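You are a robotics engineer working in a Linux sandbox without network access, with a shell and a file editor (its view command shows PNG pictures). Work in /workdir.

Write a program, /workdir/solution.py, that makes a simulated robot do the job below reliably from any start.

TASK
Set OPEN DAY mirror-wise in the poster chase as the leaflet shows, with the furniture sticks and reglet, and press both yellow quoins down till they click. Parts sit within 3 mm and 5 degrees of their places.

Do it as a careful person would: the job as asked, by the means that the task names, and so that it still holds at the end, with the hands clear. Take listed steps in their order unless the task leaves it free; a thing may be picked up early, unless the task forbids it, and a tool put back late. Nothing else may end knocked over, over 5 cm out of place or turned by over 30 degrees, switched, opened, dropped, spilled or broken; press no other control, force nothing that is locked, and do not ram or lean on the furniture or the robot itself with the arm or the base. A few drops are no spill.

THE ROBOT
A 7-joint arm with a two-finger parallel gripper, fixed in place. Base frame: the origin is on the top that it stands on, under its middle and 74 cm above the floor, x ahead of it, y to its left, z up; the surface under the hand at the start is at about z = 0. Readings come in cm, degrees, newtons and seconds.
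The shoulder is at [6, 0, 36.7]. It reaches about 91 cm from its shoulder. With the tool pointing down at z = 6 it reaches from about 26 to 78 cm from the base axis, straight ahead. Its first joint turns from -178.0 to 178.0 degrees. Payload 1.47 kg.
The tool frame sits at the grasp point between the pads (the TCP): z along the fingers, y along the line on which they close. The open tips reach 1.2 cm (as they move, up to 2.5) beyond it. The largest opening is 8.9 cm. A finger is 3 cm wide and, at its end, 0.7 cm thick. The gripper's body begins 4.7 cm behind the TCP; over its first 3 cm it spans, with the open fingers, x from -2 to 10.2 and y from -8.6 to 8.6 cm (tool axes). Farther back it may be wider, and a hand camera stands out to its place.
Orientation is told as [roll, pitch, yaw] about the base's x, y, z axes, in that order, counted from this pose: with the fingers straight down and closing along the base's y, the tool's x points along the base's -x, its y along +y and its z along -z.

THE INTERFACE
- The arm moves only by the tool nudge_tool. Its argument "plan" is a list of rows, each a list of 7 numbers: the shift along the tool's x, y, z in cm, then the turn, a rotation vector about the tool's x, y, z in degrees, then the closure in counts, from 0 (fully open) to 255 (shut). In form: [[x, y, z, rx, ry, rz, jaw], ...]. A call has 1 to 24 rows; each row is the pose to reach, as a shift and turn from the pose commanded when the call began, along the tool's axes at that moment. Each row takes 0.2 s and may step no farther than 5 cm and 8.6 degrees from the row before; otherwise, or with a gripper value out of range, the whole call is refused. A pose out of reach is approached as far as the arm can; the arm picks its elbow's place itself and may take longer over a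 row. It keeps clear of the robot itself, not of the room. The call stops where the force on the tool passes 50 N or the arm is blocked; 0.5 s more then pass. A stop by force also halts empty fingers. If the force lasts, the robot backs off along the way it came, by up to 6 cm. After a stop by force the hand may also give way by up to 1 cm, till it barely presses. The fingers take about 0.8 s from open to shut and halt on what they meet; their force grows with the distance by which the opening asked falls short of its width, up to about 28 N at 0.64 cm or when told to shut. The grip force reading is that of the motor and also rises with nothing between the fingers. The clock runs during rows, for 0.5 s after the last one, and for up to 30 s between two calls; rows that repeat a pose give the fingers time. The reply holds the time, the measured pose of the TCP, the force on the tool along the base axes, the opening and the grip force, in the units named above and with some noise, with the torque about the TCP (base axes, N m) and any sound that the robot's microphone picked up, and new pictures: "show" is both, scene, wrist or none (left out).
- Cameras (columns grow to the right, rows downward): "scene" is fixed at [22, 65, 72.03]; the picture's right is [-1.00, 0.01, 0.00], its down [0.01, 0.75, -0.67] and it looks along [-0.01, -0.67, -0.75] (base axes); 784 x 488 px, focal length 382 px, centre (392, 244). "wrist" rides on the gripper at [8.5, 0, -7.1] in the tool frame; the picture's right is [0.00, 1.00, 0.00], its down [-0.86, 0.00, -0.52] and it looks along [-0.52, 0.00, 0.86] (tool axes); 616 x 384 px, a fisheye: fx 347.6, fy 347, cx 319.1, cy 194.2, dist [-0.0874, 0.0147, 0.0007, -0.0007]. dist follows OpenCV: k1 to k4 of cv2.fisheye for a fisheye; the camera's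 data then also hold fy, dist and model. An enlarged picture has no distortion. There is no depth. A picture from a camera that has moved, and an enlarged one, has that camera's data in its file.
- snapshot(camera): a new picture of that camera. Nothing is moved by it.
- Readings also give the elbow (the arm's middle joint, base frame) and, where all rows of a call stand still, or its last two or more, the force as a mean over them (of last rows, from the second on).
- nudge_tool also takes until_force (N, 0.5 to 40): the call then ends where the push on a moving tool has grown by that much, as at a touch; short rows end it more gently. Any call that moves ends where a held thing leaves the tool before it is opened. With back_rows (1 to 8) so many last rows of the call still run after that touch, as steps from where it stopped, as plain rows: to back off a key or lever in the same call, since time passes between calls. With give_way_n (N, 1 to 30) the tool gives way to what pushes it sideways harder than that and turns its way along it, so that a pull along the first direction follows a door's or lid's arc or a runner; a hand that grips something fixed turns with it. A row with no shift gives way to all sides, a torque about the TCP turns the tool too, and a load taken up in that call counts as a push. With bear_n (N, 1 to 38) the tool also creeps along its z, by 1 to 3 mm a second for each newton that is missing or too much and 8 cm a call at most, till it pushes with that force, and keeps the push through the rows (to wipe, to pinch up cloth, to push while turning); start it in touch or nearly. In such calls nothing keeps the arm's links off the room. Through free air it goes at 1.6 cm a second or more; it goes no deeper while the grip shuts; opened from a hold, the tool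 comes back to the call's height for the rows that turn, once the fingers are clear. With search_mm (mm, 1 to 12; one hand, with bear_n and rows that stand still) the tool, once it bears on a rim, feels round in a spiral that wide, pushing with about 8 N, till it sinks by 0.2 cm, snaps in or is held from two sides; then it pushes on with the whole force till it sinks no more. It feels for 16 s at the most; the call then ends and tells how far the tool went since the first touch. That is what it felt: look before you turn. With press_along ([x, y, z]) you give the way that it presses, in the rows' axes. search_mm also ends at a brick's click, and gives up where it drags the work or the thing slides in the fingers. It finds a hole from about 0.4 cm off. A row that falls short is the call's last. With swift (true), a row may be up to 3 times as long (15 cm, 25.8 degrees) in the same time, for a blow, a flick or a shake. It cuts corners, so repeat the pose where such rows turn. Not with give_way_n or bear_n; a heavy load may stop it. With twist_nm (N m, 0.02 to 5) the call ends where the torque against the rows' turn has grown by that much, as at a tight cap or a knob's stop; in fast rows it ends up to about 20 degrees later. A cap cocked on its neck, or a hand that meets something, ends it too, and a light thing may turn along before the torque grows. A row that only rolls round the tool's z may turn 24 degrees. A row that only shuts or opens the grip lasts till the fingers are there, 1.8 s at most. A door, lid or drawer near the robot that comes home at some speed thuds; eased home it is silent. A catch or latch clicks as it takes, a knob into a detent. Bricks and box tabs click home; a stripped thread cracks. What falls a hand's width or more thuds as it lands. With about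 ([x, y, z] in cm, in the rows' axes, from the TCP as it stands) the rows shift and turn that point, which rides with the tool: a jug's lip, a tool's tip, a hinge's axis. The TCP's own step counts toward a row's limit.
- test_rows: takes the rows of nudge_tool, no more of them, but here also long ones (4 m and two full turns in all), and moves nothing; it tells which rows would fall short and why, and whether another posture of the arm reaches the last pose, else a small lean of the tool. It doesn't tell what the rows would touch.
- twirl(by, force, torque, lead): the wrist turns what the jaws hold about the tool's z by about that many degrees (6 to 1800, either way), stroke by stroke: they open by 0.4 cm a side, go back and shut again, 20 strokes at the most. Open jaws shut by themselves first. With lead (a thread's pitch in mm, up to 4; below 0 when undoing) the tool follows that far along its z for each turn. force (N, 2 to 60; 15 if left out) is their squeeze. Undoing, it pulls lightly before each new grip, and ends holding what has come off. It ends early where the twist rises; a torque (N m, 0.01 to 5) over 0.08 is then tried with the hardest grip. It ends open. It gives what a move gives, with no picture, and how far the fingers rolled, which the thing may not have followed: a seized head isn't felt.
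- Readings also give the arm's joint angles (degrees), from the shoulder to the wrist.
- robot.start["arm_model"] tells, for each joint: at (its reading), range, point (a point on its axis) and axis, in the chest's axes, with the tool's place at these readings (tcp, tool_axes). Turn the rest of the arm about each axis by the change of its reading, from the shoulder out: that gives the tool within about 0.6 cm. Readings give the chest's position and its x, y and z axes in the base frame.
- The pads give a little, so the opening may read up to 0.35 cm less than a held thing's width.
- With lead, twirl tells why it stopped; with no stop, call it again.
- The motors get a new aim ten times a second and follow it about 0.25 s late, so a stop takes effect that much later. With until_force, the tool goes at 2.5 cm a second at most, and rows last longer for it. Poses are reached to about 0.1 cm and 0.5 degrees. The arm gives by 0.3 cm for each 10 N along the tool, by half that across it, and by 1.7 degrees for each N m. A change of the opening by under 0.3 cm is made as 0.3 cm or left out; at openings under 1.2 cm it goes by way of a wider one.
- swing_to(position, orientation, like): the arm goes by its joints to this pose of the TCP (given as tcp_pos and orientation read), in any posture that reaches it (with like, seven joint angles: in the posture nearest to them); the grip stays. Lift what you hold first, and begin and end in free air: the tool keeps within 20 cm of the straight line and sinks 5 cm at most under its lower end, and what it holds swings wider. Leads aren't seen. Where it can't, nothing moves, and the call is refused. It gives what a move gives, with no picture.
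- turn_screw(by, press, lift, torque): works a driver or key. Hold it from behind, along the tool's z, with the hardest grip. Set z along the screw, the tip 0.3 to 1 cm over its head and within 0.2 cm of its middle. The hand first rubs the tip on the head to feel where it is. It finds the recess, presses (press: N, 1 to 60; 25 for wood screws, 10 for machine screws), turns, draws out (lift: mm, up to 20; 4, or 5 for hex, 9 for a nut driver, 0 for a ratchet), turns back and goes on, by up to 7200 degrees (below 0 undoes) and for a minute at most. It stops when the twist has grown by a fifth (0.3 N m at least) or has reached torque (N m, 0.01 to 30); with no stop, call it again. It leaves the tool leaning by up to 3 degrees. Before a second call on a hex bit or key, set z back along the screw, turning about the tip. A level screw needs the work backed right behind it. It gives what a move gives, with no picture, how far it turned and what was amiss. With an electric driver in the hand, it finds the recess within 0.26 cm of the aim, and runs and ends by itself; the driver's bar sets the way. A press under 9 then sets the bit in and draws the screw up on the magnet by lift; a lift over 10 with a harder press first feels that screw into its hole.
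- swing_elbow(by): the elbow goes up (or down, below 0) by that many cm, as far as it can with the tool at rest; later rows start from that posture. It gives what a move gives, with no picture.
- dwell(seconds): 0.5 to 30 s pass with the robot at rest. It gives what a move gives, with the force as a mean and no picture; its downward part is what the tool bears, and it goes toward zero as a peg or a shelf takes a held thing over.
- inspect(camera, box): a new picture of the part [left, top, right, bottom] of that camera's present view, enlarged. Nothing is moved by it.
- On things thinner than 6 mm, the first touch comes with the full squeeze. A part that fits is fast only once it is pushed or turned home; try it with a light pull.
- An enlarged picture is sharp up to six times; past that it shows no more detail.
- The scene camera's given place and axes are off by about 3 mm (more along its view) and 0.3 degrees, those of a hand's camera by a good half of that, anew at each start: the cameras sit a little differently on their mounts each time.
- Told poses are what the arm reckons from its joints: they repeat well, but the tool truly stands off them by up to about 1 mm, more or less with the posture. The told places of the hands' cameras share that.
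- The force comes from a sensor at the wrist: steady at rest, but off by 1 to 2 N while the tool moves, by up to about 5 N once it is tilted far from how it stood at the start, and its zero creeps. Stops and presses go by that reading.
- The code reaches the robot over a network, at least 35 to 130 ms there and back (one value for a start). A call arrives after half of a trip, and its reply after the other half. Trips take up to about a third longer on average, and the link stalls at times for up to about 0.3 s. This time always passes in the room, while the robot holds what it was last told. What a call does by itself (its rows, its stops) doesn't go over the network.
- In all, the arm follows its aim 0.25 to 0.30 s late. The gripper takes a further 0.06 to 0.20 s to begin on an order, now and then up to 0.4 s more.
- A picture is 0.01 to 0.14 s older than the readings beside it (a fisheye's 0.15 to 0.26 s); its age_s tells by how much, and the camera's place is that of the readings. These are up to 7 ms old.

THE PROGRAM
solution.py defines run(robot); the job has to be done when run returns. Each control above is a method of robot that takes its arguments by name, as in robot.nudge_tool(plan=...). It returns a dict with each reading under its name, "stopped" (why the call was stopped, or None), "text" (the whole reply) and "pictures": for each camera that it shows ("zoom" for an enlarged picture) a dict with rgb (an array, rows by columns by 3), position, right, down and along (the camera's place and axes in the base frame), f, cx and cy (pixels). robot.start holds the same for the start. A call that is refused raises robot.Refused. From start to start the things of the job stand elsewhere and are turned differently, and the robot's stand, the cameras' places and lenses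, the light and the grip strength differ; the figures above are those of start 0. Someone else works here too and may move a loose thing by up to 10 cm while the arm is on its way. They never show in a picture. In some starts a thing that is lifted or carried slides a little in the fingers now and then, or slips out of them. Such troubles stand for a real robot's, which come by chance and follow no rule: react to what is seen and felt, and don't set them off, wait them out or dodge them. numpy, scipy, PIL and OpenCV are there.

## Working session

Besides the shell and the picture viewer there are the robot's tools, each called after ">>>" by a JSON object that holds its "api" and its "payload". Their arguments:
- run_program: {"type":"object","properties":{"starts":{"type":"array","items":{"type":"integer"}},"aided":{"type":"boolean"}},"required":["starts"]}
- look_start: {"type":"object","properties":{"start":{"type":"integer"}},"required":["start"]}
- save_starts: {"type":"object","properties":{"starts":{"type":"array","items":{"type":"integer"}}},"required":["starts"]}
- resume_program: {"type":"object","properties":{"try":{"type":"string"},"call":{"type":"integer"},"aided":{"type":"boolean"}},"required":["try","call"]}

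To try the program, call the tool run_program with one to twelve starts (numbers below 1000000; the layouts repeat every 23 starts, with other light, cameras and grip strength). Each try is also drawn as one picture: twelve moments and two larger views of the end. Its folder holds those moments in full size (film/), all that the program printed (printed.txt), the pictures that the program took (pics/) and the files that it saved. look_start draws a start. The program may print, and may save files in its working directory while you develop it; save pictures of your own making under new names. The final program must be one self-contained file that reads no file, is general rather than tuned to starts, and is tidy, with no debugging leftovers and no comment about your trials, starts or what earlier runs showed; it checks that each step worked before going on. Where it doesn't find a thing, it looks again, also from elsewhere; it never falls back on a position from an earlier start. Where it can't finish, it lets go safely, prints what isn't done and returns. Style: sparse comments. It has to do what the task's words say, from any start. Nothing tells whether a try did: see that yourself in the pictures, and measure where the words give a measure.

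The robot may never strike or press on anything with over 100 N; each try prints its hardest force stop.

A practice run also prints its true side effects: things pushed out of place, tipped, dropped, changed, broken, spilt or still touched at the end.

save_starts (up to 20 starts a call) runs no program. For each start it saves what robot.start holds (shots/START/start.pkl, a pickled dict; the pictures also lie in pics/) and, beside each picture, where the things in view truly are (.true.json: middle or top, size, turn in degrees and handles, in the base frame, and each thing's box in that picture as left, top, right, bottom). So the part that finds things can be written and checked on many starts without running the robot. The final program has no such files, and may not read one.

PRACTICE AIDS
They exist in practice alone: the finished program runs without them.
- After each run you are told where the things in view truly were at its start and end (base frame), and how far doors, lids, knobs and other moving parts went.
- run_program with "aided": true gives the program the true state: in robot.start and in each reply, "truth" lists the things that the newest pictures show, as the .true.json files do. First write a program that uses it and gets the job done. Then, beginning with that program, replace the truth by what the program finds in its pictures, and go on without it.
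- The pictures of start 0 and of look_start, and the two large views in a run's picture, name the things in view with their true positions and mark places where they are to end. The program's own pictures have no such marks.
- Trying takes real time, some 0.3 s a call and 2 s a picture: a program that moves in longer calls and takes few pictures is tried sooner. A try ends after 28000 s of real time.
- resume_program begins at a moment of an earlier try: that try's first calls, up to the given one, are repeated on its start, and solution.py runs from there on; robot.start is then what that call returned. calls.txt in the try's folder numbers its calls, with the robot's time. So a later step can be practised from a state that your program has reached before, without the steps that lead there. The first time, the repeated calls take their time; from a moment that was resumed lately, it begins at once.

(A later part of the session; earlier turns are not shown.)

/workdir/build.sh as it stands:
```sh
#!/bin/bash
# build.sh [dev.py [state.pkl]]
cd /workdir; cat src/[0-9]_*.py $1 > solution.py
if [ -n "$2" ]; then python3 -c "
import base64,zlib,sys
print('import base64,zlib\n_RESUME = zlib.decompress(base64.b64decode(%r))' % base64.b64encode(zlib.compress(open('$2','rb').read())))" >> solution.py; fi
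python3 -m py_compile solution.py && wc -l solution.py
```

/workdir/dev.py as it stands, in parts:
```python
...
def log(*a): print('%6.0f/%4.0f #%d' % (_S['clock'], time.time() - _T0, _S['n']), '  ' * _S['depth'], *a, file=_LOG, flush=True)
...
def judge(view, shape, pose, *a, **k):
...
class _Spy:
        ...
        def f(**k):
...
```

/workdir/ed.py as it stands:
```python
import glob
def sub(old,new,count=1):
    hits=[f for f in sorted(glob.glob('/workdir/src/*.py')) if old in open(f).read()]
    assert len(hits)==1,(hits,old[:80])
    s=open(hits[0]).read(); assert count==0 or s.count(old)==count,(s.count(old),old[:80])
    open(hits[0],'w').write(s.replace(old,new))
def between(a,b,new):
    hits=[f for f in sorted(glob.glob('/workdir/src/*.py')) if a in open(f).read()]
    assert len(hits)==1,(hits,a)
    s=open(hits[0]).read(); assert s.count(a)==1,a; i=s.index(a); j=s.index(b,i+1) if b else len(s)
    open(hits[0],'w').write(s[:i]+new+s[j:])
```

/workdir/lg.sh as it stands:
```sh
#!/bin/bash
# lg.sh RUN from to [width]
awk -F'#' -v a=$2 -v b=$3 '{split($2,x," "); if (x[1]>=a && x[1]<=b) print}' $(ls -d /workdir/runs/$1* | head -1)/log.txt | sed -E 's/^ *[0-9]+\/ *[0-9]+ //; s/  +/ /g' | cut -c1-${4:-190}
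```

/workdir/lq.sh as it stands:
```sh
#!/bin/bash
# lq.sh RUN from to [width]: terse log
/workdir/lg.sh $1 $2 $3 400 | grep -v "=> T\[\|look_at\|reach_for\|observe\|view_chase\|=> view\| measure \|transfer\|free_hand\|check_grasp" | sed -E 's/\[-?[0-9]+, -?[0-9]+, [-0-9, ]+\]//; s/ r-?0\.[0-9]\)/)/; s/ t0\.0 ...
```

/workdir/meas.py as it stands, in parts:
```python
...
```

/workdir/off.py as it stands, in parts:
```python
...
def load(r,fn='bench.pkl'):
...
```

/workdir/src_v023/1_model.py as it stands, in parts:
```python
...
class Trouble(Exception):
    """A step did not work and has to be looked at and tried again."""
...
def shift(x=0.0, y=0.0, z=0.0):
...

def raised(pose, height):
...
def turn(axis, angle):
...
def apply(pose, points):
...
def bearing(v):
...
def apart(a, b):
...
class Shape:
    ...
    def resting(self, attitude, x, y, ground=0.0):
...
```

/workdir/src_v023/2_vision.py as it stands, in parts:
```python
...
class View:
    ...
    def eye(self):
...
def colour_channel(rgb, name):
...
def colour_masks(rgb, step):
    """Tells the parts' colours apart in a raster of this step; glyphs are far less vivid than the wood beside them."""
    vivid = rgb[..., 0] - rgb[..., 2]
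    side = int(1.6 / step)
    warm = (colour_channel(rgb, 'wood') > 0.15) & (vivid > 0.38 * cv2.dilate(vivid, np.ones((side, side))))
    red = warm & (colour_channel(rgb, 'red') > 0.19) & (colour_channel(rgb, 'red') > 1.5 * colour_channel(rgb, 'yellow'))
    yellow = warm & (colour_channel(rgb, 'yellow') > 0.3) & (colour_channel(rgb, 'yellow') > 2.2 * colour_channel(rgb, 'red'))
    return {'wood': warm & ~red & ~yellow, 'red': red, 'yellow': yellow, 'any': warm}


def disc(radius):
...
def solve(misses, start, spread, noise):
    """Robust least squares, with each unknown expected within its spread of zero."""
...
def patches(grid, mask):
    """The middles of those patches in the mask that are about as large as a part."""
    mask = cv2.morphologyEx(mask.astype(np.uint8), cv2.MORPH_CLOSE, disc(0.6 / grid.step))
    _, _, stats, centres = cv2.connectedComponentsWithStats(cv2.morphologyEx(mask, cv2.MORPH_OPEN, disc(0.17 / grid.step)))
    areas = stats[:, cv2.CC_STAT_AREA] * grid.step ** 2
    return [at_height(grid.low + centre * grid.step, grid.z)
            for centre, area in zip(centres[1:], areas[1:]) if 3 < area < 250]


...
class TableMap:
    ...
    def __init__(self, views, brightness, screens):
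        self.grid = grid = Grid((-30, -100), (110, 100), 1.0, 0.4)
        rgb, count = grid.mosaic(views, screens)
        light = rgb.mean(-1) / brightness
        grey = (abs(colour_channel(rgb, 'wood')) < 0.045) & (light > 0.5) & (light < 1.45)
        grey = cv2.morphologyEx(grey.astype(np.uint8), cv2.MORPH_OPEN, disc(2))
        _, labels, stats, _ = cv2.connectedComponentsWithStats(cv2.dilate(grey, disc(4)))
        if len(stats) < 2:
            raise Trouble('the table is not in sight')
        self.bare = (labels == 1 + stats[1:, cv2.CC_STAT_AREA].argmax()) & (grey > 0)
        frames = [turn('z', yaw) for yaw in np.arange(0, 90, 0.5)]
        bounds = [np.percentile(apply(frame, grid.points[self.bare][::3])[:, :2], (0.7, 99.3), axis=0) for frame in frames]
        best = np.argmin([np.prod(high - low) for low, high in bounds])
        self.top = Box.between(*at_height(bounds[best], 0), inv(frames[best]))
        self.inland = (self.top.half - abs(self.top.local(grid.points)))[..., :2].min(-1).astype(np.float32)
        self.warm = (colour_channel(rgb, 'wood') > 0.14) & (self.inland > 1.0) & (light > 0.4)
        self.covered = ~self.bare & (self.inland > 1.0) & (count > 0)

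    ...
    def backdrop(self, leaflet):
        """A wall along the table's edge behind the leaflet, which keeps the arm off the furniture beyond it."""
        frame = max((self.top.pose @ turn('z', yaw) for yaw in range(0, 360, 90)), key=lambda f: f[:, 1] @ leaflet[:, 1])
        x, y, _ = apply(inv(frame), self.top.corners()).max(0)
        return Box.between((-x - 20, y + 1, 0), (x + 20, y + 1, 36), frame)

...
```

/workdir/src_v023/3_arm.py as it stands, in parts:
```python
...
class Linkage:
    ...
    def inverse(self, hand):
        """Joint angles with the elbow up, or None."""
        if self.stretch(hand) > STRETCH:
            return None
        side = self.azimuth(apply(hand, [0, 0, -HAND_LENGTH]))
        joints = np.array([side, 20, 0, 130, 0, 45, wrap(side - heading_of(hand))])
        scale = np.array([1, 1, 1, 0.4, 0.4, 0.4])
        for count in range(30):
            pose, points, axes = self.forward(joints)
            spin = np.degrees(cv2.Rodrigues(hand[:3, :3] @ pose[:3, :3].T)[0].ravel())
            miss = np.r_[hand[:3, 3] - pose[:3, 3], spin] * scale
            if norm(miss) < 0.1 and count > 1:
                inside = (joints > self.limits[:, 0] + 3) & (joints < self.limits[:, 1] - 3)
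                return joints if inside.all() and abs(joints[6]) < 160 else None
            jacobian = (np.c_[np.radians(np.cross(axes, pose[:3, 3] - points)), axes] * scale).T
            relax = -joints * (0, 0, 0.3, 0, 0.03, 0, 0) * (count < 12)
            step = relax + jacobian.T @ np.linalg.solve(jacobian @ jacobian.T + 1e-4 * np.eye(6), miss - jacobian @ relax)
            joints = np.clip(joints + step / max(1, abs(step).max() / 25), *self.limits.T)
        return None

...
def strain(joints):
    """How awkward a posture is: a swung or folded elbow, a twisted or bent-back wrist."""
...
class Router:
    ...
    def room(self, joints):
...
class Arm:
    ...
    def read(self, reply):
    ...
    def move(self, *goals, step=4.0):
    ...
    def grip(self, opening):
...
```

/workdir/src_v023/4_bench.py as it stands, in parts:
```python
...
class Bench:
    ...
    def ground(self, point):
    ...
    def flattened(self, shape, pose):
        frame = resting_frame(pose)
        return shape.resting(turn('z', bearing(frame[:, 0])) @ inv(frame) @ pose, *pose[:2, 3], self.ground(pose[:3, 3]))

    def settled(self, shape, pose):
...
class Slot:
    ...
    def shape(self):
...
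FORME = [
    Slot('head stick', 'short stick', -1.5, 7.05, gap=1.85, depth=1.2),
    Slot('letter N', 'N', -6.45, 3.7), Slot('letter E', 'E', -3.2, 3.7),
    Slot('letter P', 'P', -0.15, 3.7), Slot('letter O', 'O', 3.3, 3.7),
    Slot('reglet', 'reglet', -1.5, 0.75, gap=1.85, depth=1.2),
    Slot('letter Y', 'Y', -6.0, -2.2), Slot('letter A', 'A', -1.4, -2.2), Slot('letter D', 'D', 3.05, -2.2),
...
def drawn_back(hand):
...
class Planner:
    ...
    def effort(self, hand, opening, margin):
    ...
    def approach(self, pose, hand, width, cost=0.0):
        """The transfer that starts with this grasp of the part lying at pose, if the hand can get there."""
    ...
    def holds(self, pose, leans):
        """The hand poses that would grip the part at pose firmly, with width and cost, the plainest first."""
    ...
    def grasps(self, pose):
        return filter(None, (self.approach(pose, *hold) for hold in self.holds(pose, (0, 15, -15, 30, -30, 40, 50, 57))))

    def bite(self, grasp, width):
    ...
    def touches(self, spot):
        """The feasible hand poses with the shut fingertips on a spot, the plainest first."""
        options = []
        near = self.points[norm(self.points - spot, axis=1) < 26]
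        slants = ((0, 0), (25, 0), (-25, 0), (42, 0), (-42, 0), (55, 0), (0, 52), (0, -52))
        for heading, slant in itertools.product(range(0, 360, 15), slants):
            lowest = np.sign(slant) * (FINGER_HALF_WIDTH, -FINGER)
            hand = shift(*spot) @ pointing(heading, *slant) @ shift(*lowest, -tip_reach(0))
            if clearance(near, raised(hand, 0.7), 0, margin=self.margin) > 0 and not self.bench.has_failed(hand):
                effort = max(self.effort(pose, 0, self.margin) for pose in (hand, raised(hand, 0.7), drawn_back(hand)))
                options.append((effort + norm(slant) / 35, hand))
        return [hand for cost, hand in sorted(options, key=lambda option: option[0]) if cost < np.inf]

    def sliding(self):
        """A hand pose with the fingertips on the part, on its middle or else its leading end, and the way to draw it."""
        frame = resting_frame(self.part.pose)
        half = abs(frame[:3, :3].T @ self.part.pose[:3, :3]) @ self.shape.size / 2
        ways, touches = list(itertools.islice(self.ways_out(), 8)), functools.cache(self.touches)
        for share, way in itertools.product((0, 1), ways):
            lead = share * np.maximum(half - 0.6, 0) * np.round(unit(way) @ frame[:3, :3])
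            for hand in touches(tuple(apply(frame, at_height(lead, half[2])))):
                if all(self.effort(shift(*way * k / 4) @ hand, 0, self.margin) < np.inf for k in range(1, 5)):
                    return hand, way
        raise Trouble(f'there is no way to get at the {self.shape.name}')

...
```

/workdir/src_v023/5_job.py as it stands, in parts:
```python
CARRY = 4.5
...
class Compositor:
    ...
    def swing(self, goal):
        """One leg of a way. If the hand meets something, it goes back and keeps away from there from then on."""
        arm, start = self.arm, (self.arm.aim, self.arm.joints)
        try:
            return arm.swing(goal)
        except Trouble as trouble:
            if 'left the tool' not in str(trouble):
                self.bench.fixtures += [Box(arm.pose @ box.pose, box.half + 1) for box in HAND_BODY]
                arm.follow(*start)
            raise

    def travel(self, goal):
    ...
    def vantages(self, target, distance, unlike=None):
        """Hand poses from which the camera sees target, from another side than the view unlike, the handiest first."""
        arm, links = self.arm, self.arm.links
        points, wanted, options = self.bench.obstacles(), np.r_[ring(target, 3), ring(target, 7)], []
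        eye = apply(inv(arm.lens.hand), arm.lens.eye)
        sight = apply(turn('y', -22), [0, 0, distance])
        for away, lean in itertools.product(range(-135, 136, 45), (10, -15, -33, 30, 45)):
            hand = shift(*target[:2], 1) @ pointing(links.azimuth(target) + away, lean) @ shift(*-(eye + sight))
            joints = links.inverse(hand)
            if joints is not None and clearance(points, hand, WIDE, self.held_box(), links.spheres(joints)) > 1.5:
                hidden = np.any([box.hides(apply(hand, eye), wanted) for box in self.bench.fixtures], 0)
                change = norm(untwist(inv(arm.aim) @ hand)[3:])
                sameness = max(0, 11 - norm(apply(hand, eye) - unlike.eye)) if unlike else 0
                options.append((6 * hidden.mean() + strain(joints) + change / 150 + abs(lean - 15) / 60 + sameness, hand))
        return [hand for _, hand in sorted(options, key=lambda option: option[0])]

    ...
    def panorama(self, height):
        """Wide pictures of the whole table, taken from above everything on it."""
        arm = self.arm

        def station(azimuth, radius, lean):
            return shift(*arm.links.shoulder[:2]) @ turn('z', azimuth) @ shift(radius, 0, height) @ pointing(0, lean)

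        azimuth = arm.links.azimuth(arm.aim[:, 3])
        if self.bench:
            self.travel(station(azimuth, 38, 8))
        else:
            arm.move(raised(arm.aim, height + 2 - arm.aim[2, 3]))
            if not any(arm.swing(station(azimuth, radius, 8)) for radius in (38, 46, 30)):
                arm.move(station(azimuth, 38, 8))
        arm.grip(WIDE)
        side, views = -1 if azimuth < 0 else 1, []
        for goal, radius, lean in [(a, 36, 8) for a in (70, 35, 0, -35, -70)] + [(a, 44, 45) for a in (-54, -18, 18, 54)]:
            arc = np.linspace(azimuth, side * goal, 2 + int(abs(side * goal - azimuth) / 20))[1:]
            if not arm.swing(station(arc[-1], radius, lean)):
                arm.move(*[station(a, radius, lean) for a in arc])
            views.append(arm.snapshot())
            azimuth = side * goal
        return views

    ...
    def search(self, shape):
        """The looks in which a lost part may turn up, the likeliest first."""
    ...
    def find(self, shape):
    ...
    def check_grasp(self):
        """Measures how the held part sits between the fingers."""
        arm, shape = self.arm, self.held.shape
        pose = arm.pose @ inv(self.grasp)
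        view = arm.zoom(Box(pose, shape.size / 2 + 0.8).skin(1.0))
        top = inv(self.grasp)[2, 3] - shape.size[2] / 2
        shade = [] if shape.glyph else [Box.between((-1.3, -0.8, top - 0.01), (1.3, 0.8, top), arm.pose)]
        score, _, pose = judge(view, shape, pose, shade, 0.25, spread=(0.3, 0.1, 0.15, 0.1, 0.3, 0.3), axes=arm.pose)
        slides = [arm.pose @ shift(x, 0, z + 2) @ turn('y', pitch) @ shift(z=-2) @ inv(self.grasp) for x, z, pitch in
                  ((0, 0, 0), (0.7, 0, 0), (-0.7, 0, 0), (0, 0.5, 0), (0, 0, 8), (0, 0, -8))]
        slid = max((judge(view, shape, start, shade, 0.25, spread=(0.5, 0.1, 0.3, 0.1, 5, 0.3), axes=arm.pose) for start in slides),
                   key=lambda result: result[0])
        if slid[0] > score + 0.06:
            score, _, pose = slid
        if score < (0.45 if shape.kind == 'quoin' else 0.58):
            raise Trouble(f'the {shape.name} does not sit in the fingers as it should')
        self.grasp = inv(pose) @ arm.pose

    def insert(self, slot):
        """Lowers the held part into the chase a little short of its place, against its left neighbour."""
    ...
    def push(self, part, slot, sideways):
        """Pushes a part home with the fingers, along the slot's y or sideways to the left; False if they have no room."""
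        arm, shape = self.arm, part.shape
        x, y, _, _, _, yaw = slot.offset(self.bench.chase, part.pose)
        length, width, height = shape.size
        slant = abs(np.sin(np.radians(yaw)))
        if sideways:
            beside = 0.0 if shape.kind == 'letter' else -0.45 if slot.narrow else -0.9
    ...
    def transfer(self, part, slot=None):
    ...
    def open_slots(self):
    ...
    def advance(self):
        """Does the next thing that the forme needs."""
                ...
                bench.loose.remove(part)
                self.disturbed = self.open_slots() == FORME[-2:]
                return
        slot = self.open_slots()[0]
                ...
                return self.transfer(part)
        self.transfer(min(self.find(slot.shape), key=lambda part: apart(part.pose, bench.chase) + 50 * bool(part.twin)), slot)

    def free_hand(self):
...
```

```bash
cd /workdir && ./lq.sh 023_start38 397 431 170 | grep -v "fit \[" | cut -c1-150 | head -60; OMP_NUM_THREADS=1 python3 off.py 023_start38 0.7 76 81 84 89 90 92
```

```text
#397 . nudge 5 H(53.98,-52.02,8.15 h12.5) w 1.6  
#397 insert foot stick
#398 . swing 0 H(41.94,-43.19,9.66 h-30.1) w 1.6  
#399 . swing 0 H(36.23,-37.65,8.17 h-44.7) w 1.6  
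#401 inhand view90 0.85 [ 0.07 -0.07 -0.02 0. -0.03 0.03] 0.87 [ 0.07 -0.07 0.01 0. -0.3 0.05]
#402 . nudge 2 H(36.23,-37.53,7.02 h-44.6) w 1.6  
#403 . nudge 7 5.0 H(36.25,-37.50,6.01 h-44.6) w 1.6  stopped in row 6: F 
#404 . nudge 2 H(36.19,-37.57,8.13 h-44.6) w 1.6  
#404 !! TROUBLE the foot stick met something on its way down
#404 recover 
#405 . dwell 0 H(36.20,-37.58,8.12 h-44.6) w 1.6  
#405 put_down P(22.00,-24.00,0.80 y-56.3) 1.70 4.50
#406 . swing 0 H(21.95,-23.83,8.12 h-56.1) w 1.6  
#407 . nudge 11 5.0 H(22.01,-23.95,4.36 h-56.0) w 1.6  
#408 . nudge 5 4.0 H(22.02,-23.96,3.67 h-56.5) w 1.6  
#408 release 2.80
#409 . nudge 1 H(22.02,-23.95,3.67 h-56.5) w 2.8  
#410 . nudge 4 H(22.02,-23.89,7.58 h-56.5) w 2.8  
#410 find_chase 
#411 . swing 0 H(41.16,-34.18,14.93 h-44.2) w 2.8  
#412 . nudge 1 H(41.10,-34.17,14.99 h-44.3) w 8.84  
#413 look_round [ 36.19 -37.57 8.15]
#414 . swing 0 H(36.35,-37.75,27.88 h-51.4 l10.0) w 8.84  
#415 review 
#415 misplaced 0.24
#415 find_chase -45
#416 . swing 0 H(41.14,-34.10,14.94 h-89.5) w 8.84  
#417 recognise view93 [ 45.02 -28.12 1.2 ] => [[0.47 short stick P(45.12,-28.00,1.20 y135.8)]]
#417 recognise view93 [ 39.14 -27.05 1.55] => [[0.66 N P(39.10,-26.99,1.55 y135.9)]]
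#417 recognise view93 [ 41.47 -29.32 1.55] => [[0.63 E P(41.46,-29.27,1.55 y-44.1)] [0.25 E P(40.47,-28.44,1.55 y147.2)]]
#417 recognise view93 [ 43.65 -31.46 1.55] => [[0.72 P P(43.65,-31.41,1.55 y-44.7)] [0.14 P P(44.40,-32.36,1.55 y-172.5)]]
#417 recognise view93 [ 46.11 -33.87 1.55] => [[0.88 O P(46.17,-33.84,1.55 y135.3)]]
#417 recognise view93 [ 40.62 -32.62 1.2 ] => [[0.45 reglet P(40.70,-32.61,1.20 y135.5)]]
#417 recognise view93 [ 35.34 -31.58 1.55] => [[0.82 Y P(35.02,-31.85,1.55 y-44.3)] [0.41 Y P(34.67,-32.03,1.55 y102.2)]]
#417 recognise view93 [ 38.63 -34.8 1.55] => [[0.86 A P(38.63,-34.82,1.55 y-44.2)] [0.44 A P(38.84,-34.40,1.55 y174.4)]]
#417 recognise view93 [ 41.81 -37.91 1.55] => [[0.89 D P(41.87,-37.98,1.55 y-44.5)] [0.59 D P(41.88,-38.00,1.55 y135.3)]]
#417 find_chase 60
#418 . swing 0 H(41.16,-34.24,15.01 h15.7) w 8.84  
#419 recognise view94 [ 35.31 -31.54 1.55] => [[0.80 Y P(34.98,-31.88,1.55 y-44.6)] [0.41 Y P(34.55,-32.14,1.55 y104.5)]]
#419 misplaced => [[letter Y P(34.98,-31.88,1.55 y-44.6)]]
#419 advance 
#419 push_home YP(34.98,-31.88,1.55 y-44.6) letter Y
#419 inspect YP(34.98,-31.88,1.55 y-44.6) letter Y
#420 . swing 0 H(31.65,-32.80,12.61 h15.6) w 8.84  
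#421 recognise view95 [ 34.98 -31.88 1.55] => [[0.96 Y P(35.03,-31.82,1.55 y-44.6)] [0.41 Y P(34.56,-32.11,1.55 y104.7)]]
#421 inspect => [-0. -0.4 0. 0.01 0.01 -0.03]
#421 push YP(35.03,-31.82,1.55 y-44.6) letter Y False
#422 . swing 0 H(32.58,-34.32,6.82 h-44.6) w 8.84  
#423 . nudge 1 H(32.58,-34.31,6.83 h-44.5) w 0.0  
#424 . nudge 8 5.0 H(32.56,-34.41,4.54 h-44.5) w 0.0  
#425 . nudge 6 6.0 H(33.04,-33.84,4.54 h-44.5) w 0.0  
#426 . nudge 2 H(32.77,-34.05,4.53 h-44.5) w 0.0  
#427 . nudge 2 H(32.76,-34.04,8.53 h-44.5) w 0.0  
#427 push => True
#427 inspect YP(35.31,-31.54,1.55 y-44.5) letter Y
#428 . swing 0 H(32.90,-29.13,12.60 h-44.4) w 0.0  
#429 . nudge 1 H(32.91,-29.17,12.58 h-44.5) w 8.88  
#430 recognise view96 [ 35.31 -31.54 1.55] => [[0.95 Y P(35.27,-31.60,1.55 y-44.4)] [0.45 Y P(35.02,-31.73,1.55 y100.6)]]
#430 inspect => [ 0.01 -0.07 0. 0.01 0.01 0.17]
#430 advance 
```

View /workdir/my/a.png

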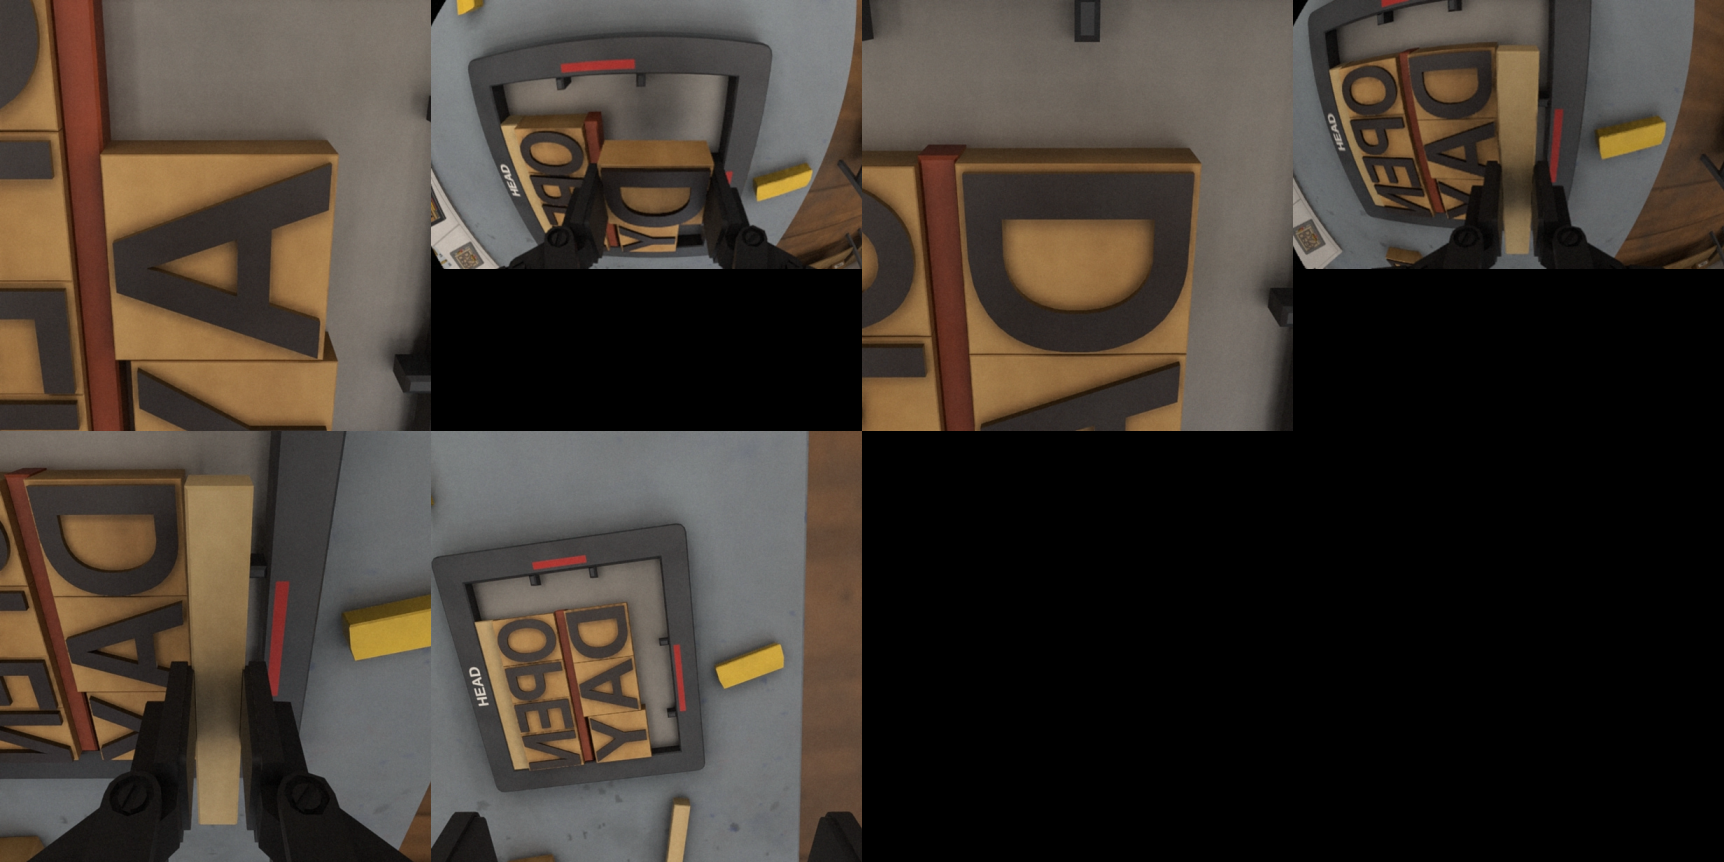

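```bash
cd /workdir && for r in runs/019* runs/023* runs/015*; do echo == $r; grep -n "TROUBLE" $r/log.txt | sed -E 's/^[0-9]+: *[0-9]+\/ *[0-9]+ //; s/ +!! TROUBLE//' | cut -c1-90; done
```

```text
== runs/019_start24
#259 the Y is not where it was
#381 the foot stick met something on its way down
#483 stopped in row 5: the held thing left the tool; the commanded pose is now the measure
== runs/019_start25
#236 the held thing left the tool; the commanded pose is now the measured one
#267 the reglet is not where it was
#275 the reglet is not where it was
#300 the reglet is not where it was
#621 the long quoin does not sit in the fingers as it should
#646 the long quoin does not sit in the fingers as it should
#671 the long quoin does not sit in the fingers as it should
== runs/019_start26
#160 the held thing left the tool; the commanded pose is now the measured one
#206 stopped in row 4: the held thing left the tool; the commanded pose is now the measure
#417 stopped in row 4: the held thing left the tool; the commanded pose is now the measure
#504 stopped in row 4: the held thing left the tool; the commanded pose is now the measure
#547 the fingers did not get hold of the short quoin
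#561 the hand fell short
#565 there is no way to take the short quoin
#568 there is no way to take the short quoin
#573 there is no way to take the short quoin
#578 there is no way to take the short quoin
#583 there is no way to take the short quoin
== runs/019_start27
#347 the held thing left the tool; the commanded pose is now the measured one
#519 the long quoin does not stay in one place
== runs/019_start28
#146 the P is not where it was
== runs/019_start29
#153 the P is not where it was
== runs/019_start31
#261 the held thing left the tool; the commanded pose is now the measured one
#296 stopped in row 4: the held thing left the tool; the commanded pose is now the measure
#400 stopped in row 4: the held thing left the tool; the commanded pose is now the measure
== runs/019_start43
#60 the force on the tool passed its limit at 205 N (the readings are from after the stop)
#62 the force on the tool passed its limit at 72 N (the readings are from after the stop);
#64 the force on the tool passed its limit at 157 N (the readings are from after the stop)
#66 the force on the tool passed its limit at 106 N (the readings are from after the stop)
#70 the hand fell short
#74 the hand fell short
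#78 the hand fell short
#82 the hand fell short
== runs/023_start32
#52 the short stick is not where it was
#66 the held thing left the tool; the commanded pose is now the measured one
#407 stopped in row 4: the held thing left the tool; the commanded pose is now the measure
#425 the held thing left the tool; the commanded pose is now the measured one
== runs/023_start33
#113 the E is not where it was
#373 there is no room to take the long stick
#385 there is no room to take the long stick
#397 there is no room to take the long stick
#409 there is no room to take the long stick
== runs/023_start38
#49 the short stick is not where it was
#404 the foot stick met something on its way down
#460 there is no room to take the long stick
== runs/023_start39
#135 there is no room to take the P
#141 the fingertips did not find the P
#145 there is no room to take the P
#145 there is no way to get at the P
#148 there is no room to take the P
#148 there is no way to get at the P
#151 there is no room to take the P
#151 there is no way to get at the P
#154 there is no room to take the P
#154 there is no way to get at the P
#158 there is no room to take the P
#158 there is no way to get at the P
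#161 there is no room to take the P
#161 there is no way to get at the P
== runs/023_start40
== runs/023_start42
#196 there is no room to take the reglet
#304 stopped in row 5: the held thing left the tool; the commanded pose is now the measure
#409 there is no room to take the long stick
#430 the held thing left the tool; the commanded pose is now the measured one
== runs/023_start43
#46 there is no room to take the short stick
#115 the held thing left the tool; the commanded pose is now the measured one
== runs/023_start49
#472 there is no room to take the short quoin
== runs/015_start18
#306 the held thing left the tool; the commanded pose is now the measured one
#559 the short quoin does not sit in the fingers as it should
== runs/015_start30
#243 the reglet is not where it was
#532 the long quoin does not sit in the fingers as it should
== runs/015_start36
#204 the held thing left the tool; the commanded pose is now the measured one
#297 the held thing left the tool; the commanded pose is now the measured one
#305 there is no way to take the reglet
#308 there is no way to take the reglet
#311 there is no way to take the reglet
#314 there is no way to take the reglet
#317 there is no way to take the reglet
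#320 there is no way to take the reglet
== runs/015_start43
#51 the short stick is not where it was
#58 the short stick is not where it was
#428 the short stick is not where it was
#471 the short stick is not where it was
#513 the short stick is not where it was
#555 the short stick is not where it was
#598 the short stick is not where it was
#641 the short stick is not where it was
#684 the short stick is not where it was
```

```bash
cd /workdir && cat > drops.py <<'E'
import glob,re,sys,pickle,numpy as np
for d in sorted(sum([glob.glob(f'/workdir/runs/{p}*') for p in sys.argv[1:]],[])):
    L=open(d+'/log.txt').read().split('\n')
    ch=pickle.load(open(d+'/bench.pkl','rb'))['chase'][:2,3]
    pick=None;what='';tp=0
    for l in L:
        m=re.search(r' pick (.*?)[PH]\(',l)
        if m: what=m.group(1)
        m=re.search(r'^ *(\d+)/.* \. (nudge|swing) (\d+) .*?H\(([-\d.]+),([-\d.]+),([-\d.]+)',l)
        if m:
            p=np.array(m.groups()[3:],float)
            if m.group(3)=='1': pick=p; tp=int(m.group(1))
            if 'left the tool' in l: print(d[-11:],what,m.group(2),'dt',int(m.group(1))-tp,'from pick %.1f up %.1f'%(np.linalg.norm((p-pick)[:2]),p[2]-pick[2]),'to chase %.0f'%np.linalg.norm(p[:2]-ch))
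E
python3 drops.py 015 019 023
```

```text
015_start18 => T[ swing dt 3 from pick 3.6 up 4.5 to chase 18
015_start36 => T[ swing dt 9 from pick 17.6 up 4.5 to chase 20
015_start36 => T[ swing dt 2 from pick 10.4 up 4.7 to chase 21
019_start24 => T[ nudge dt 5 from pick 7.9 up 3.1 to chase 21
019_start25 => T[ swing dt 3 from pick 16.4 up 5.8 to chase 13
019_start26 => T[ swing dt 3 from pick 9.5 up 5.8 to chase 20
019_start26 O nudge dt 2 from pick 0.0 up 4.5 to chase 16
019_start26 long stick nudge dt 2 from pick 0.1 up 4.5 to chase 25
019_start26 long quoin nudge dt 2 from pick 0.1 up 4.5 to chase 19
019_start27 => T[ swing dt 3 from pick 7.3 up 5.3 to chase 32
019_start31 => T[ swing dt 4 from pick 26.5 up 4.6 to chase 8
019_start31 Y nudge dt 2 from pick 0.1 up 4.5 to chase 26
019_start31 short stick nudge dt 1 from pick 0.0 up 4.4 to chase 22
023_start32 => T[ swing dt 3 from pick 34.4 up 4.4 to chase 5
023_start32 D nudge dt 1 from pick 0.1 up 4.4 to chase 20
023_start32 => T[ swing dt 5 from pick 15.3 up 4.4 to chase 7
023_start42 A nudge dt 2 from pick 0.0 up 4.5 to chase 20
023_start42 => T[ swing dt 3 from pick 20.1 up 5.3 to chase 12
023_start43 => T[ swing dt 3 from pick 14.3 up 4.5 to chase 12
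```

```bash
cd /workdir && for a in "023_start32 66 74" "023_start32 425 433" "019_start31 261 268" "023_start42 430 438" "023_start43 115 122" "019_start25 236 243"; do echo == $a; ./lq.sh $a 200 | grep "locate =>\|TROUBLE\|misplaced =>" ; python3 - $a <<'E'
import pickle,sys,numpy as np
c=pickle.load(open(f'/workdir/runs/{sys.argv[1]}/bench.pkl','rb'))['chase']; print('chase',c[:2,3].round(1),np.degrees(np.arctan2(c[1,0],c[0,0])).round())
E
done
```

```text
== 023_start32 66 74
#66 !! TROUBLE the held thing left the tool; the commanded pose is now the measured one
#74 locate => [0.89 short stickP(43.57,4.00,1.20 y-90.3)]
chase [49.   4.9] 89.0
== 023_start32 425 433
#425 !! TROUBLE the held thing left the tool; the commanded pose is now the measured one
#433 locate => [0.89 DP(48.25,16.36,2.70 y39.0 t34.2)]
chase [49.   4.9] 89.0
== 019_start31 261 268
#261 !! TROUBLE the held thing left the tool; the commanded pose is now the measured one
chase [ 36.3 -36.2] 48.0
== 023_start42 430 438
#430 !! TROUBLE the held thing left the tool; the commanded pose is now the measured one
#438 locate => [0.75 long stickP(23.30,23.39,0.80 y-14.6)]
chase [42.4 13.5] 180.0
== 023_start43 115 122
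#115 !! TROUBLE the held thing left the tool; the commanded pose is now the measured one
chase [47.3  8.6] 175.0
== 019_start25 236 243
#236 !! TROUBLE the held thing left the tool; the commanded pose is now the measured one
chase [ 39.3 -19.7] 135.0
```

```bash
cd /workdir && cat > e1.py <<'E'
import sys; sys.path.insert(0,'/workdir')
from ed import *
sub("""    warm = (colour_channel(rgb, 'wood') > 0.15) & (vivid > 0.38 * cv2.dilate(vivid, np.ones((side, side))))
    red = warm & (colour_channel(rgb, 'red') > 0.19) & (colour_channel(rgb, 'red') > 1.5 * colour_channel(rgb, 'yellow'))
    yellow = warm & (colour_channel(rgb, 'yellow') > 0.3) & (colour_channel(rgb, 'yellow') > 2.2 * colour_channel(rgb, 'red'))
""","""    warmth, redness, yellowness = (colour_channel(rgb, name) for name in ('wood', 'red', 'yellow'))
    warm = (warmth > 0.15) & (vivid > 0.38 * cv2.dilate(vivid, np.ones((side, side))))
    red = warm & (redness > 0.19) & (redness > 1.5 * yellowness)
    yellow = warm & (yellowness > 0.3) & (yellowness > 2.2 * redness)
""")
sub("""    _, _, stats, centres = cv2.connectedComponentsWithStats(cv2.morphologyEx(mask, cv2.MORPH_OPEN, disc(0.17 / grid.step)))
""","""    mask = cv2.morphologyEx(mask, cv2.MORPH_OPEN, disc(0.17 / grid.step))
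    _, _, stats, centres = cv2.connectedComponentsWithStats(mask)
""")
sub("""        bounds = [np.percentile(apply(frame, grid.points[self.bare][::3])[:, :2], (0.7, 99.3), axis=0) for frame in frames]
""","""        points = grid.points[self.bare][::3]
        bounds = [np.percentile(apply(frame, points)[:, :2], (0.7, 99.3), axis=0) for frame in frames]
""")
sub("""        frame = max((self.top.pose @ turn('z', yaw) for yaw in range(0, 360, 90)), key=lambda f: f[:, 1] @ leaflet[:, 1])
""","""        frames = [self.top.pose @ turn('z', yaw) for yaw in range(0, 360, 90)]
        frame = max(frames, key=lambda frame: frame[:, 1] @ leaflet[:, 1])
""")
sub("""            step = relax + jacobian.T @ np.linalg.solve(jacobian @ jacobian.T + 1e-4 * np.eye(6), miss - jacobian @ relax)
""","""            damped = jacobian @ jacobian.T + 1e-4 * np.eye(6)
            step = relax + jacobian.T @ np.linalg.solve(damped, miss - jacobian @ relax)
""")
sub("""        return shape.resting(turn('z', bearing(frame[:, 0])) @ inv(frame) @ pose, *pose[:2, 3], self.ground(pose[:3, 3]))
""","""        attitude = turn('z', bearing(frame[:, 0])) @ inv(frame) @ pose
        return shape.resting(attitude, *pose[:2, 3], self.ground(pose[:3, 3]))
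""")
sub("""        return filter(None, (self.approach(pose, *hold) for hold in self.holds(pose, (0, 15, -15, 30, -30, 40, 50, 57))))
""","""        holds = self.holds(pose, (0, 15, -15, 30, -30, 40, 50, 57))
        return filter(None, (self.approach(pose, *hold) for hold in holds))
""")
sub("""                effort = max(self.effort(pose, 0, self.margin) for pose in (hand, raised(hand, 0.7), drawn_back(hand)))
""","""                effort = max(self.effort(pose, 0, self.margin) for pose in (hand, raised(hand, 0.7), drawn_back(hand)))
""")
sub('''        """A hand pose with the fingertips on the part, on its middle or else its leading end, and the way to draw it."""
''','''        """A hand pose with the fingertips on the part's middle or else its leading end, and the way to draw it."""
''')
sub("""                options.append((6 * hidden.mean() + strain(joints) + change / 150 + abs(lean - 15) / 60 + sameness, hand))
""","""                cost = 6 * hidden.mean() + strain(joints) + change / 150 + abs(lean - 15) / 60 + sameness
                options.append((cost, hand))
""")
sub("""        for goal, radius, lean in [(a, 36, 8) for a in (70, 35, 0, -35, -70)] + [(a, 44, 45) for a in (-54, -18, 18, 54)]:
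""","""        near, far = [(a, 36, 8) for a in (70, 35, 0, -35, -70)], [(a, 44, 45) for a in (-54, -18, 18, 54)]
        for goal, radius, lean in near + far:
""")
sub("""        score, _, pose = judge(view, shape, pose, shade, 0.25, spread=(0.3, 0.1, 0.15, 0.1, 0.3, 0.3), axes=arm.pose)
""","""        fitted = functools.partial(judge, view, shape, screens=shade, shown=0.25, axes=arm.pose)
        score, _, pose = fitted(pose, spread=(0.3, 0.1, 0.15, 0.1, 0.3, 0.3))
""")
sub("""        slid = max((judge(view, shape, start, shade, 0.25, spread=(0.5, 0.1, 0.3, 0.1, 5, 0.3), axes=arm.pose) for start in slides),
                   key=lambda result: result[0])
""","""        slid = max((fitted(start, spread=(0.5, 0.1, 0.3, 0.1, 5, 0.3)) for start in slides), key=lambda t: t[0])
""")
sub('''        """Pushes a part home with the fingers, along the slot's y or sideways to the left; False if they have no room."""
''','''        """Pushes a part home along the slot's y, or sideways to the left; False if the fingers have no room."""
''')
sub("""        self.transfer(min(self.find(slot.shape), key=lambda part: apart(part.pose, bench.chase) + 50 * bool(part.twin)), slot)
""","""        nearest = min(self.find(slot.shape), key=lambda part: apart(part.pose, bench.chase) + 50 * bool(part.twin))
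        self.transfer(nearest, slot)
""")
sub("""                self.disturbed = self.open_slots() == FORME[-2:]
""","""                self.disturbed = slot.title in ('letter D', 'side stick')
""")
sub("""            except Trouble as trouble:
                print(f'{trouble}; looking again')
""","""            except (Trouble, self.arm.robot.Refused) as trouble:
                print(f'{trouble}; looking again')
""")
E
python3 e1.py && awk 'length>120 {print FILENAME": "FNR": "length}' src/*.py; ./build.sh dev.py; python3 -m pyflakes --version; python3 -m flake8 --version
```

```text
2150 solution.py
python3.13: No module named pyflakes
python3.13: No module named flake8
```

```bash
cd /workdir && cat > inj.py <<'E'
_MAXT = 10
_ins = Compositor.insert; _dropped = set(); _rng = []
def _insert(s, slot):
    if not _rng: _rng.append(np.random.default_rng(int(abs(s.bench.chase[:2, 3].round()) @ (100, 1)) + _SEED))
    r = _rng[0]
    if slot.title not in _dropped:
        _dropped.add(slot.title)
        p, u, v, a = r.random(), *r.uniform(-9, 9, 2), r.uniform(-35, 35)
        if p < _P:
            c = s.bench.chase
            hand = c @ shift(u, v, CARRY + slot.shape.size[2] / 2) @ turn('z', slot.yaw + a) @ s.grasp
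            if s.arm.links.inverse(hand) is not None:
                s.travel(hand); log('FAKE DROP', slot.title, '%.1f %.1f %.0f' % (u, v, a)); print('FAKE DROP', slot.title, '%.1f %.1f %.0f #%d' % (u, v, a, _S['n']))
                s.arm.grip(s.arm.opening + 0.8); s.arm.move(raised(hand, 3)); s.arm.grip(0)
                raise Trouble('left the tool')
    return _ins(s, slot)
Compositor.insert = _insert
_SEED, _P = 0, 0.33
E
cat dev.py inj.py > devinj.py; ./build.sh devinj.py
```

```text
2168 solution.py
```

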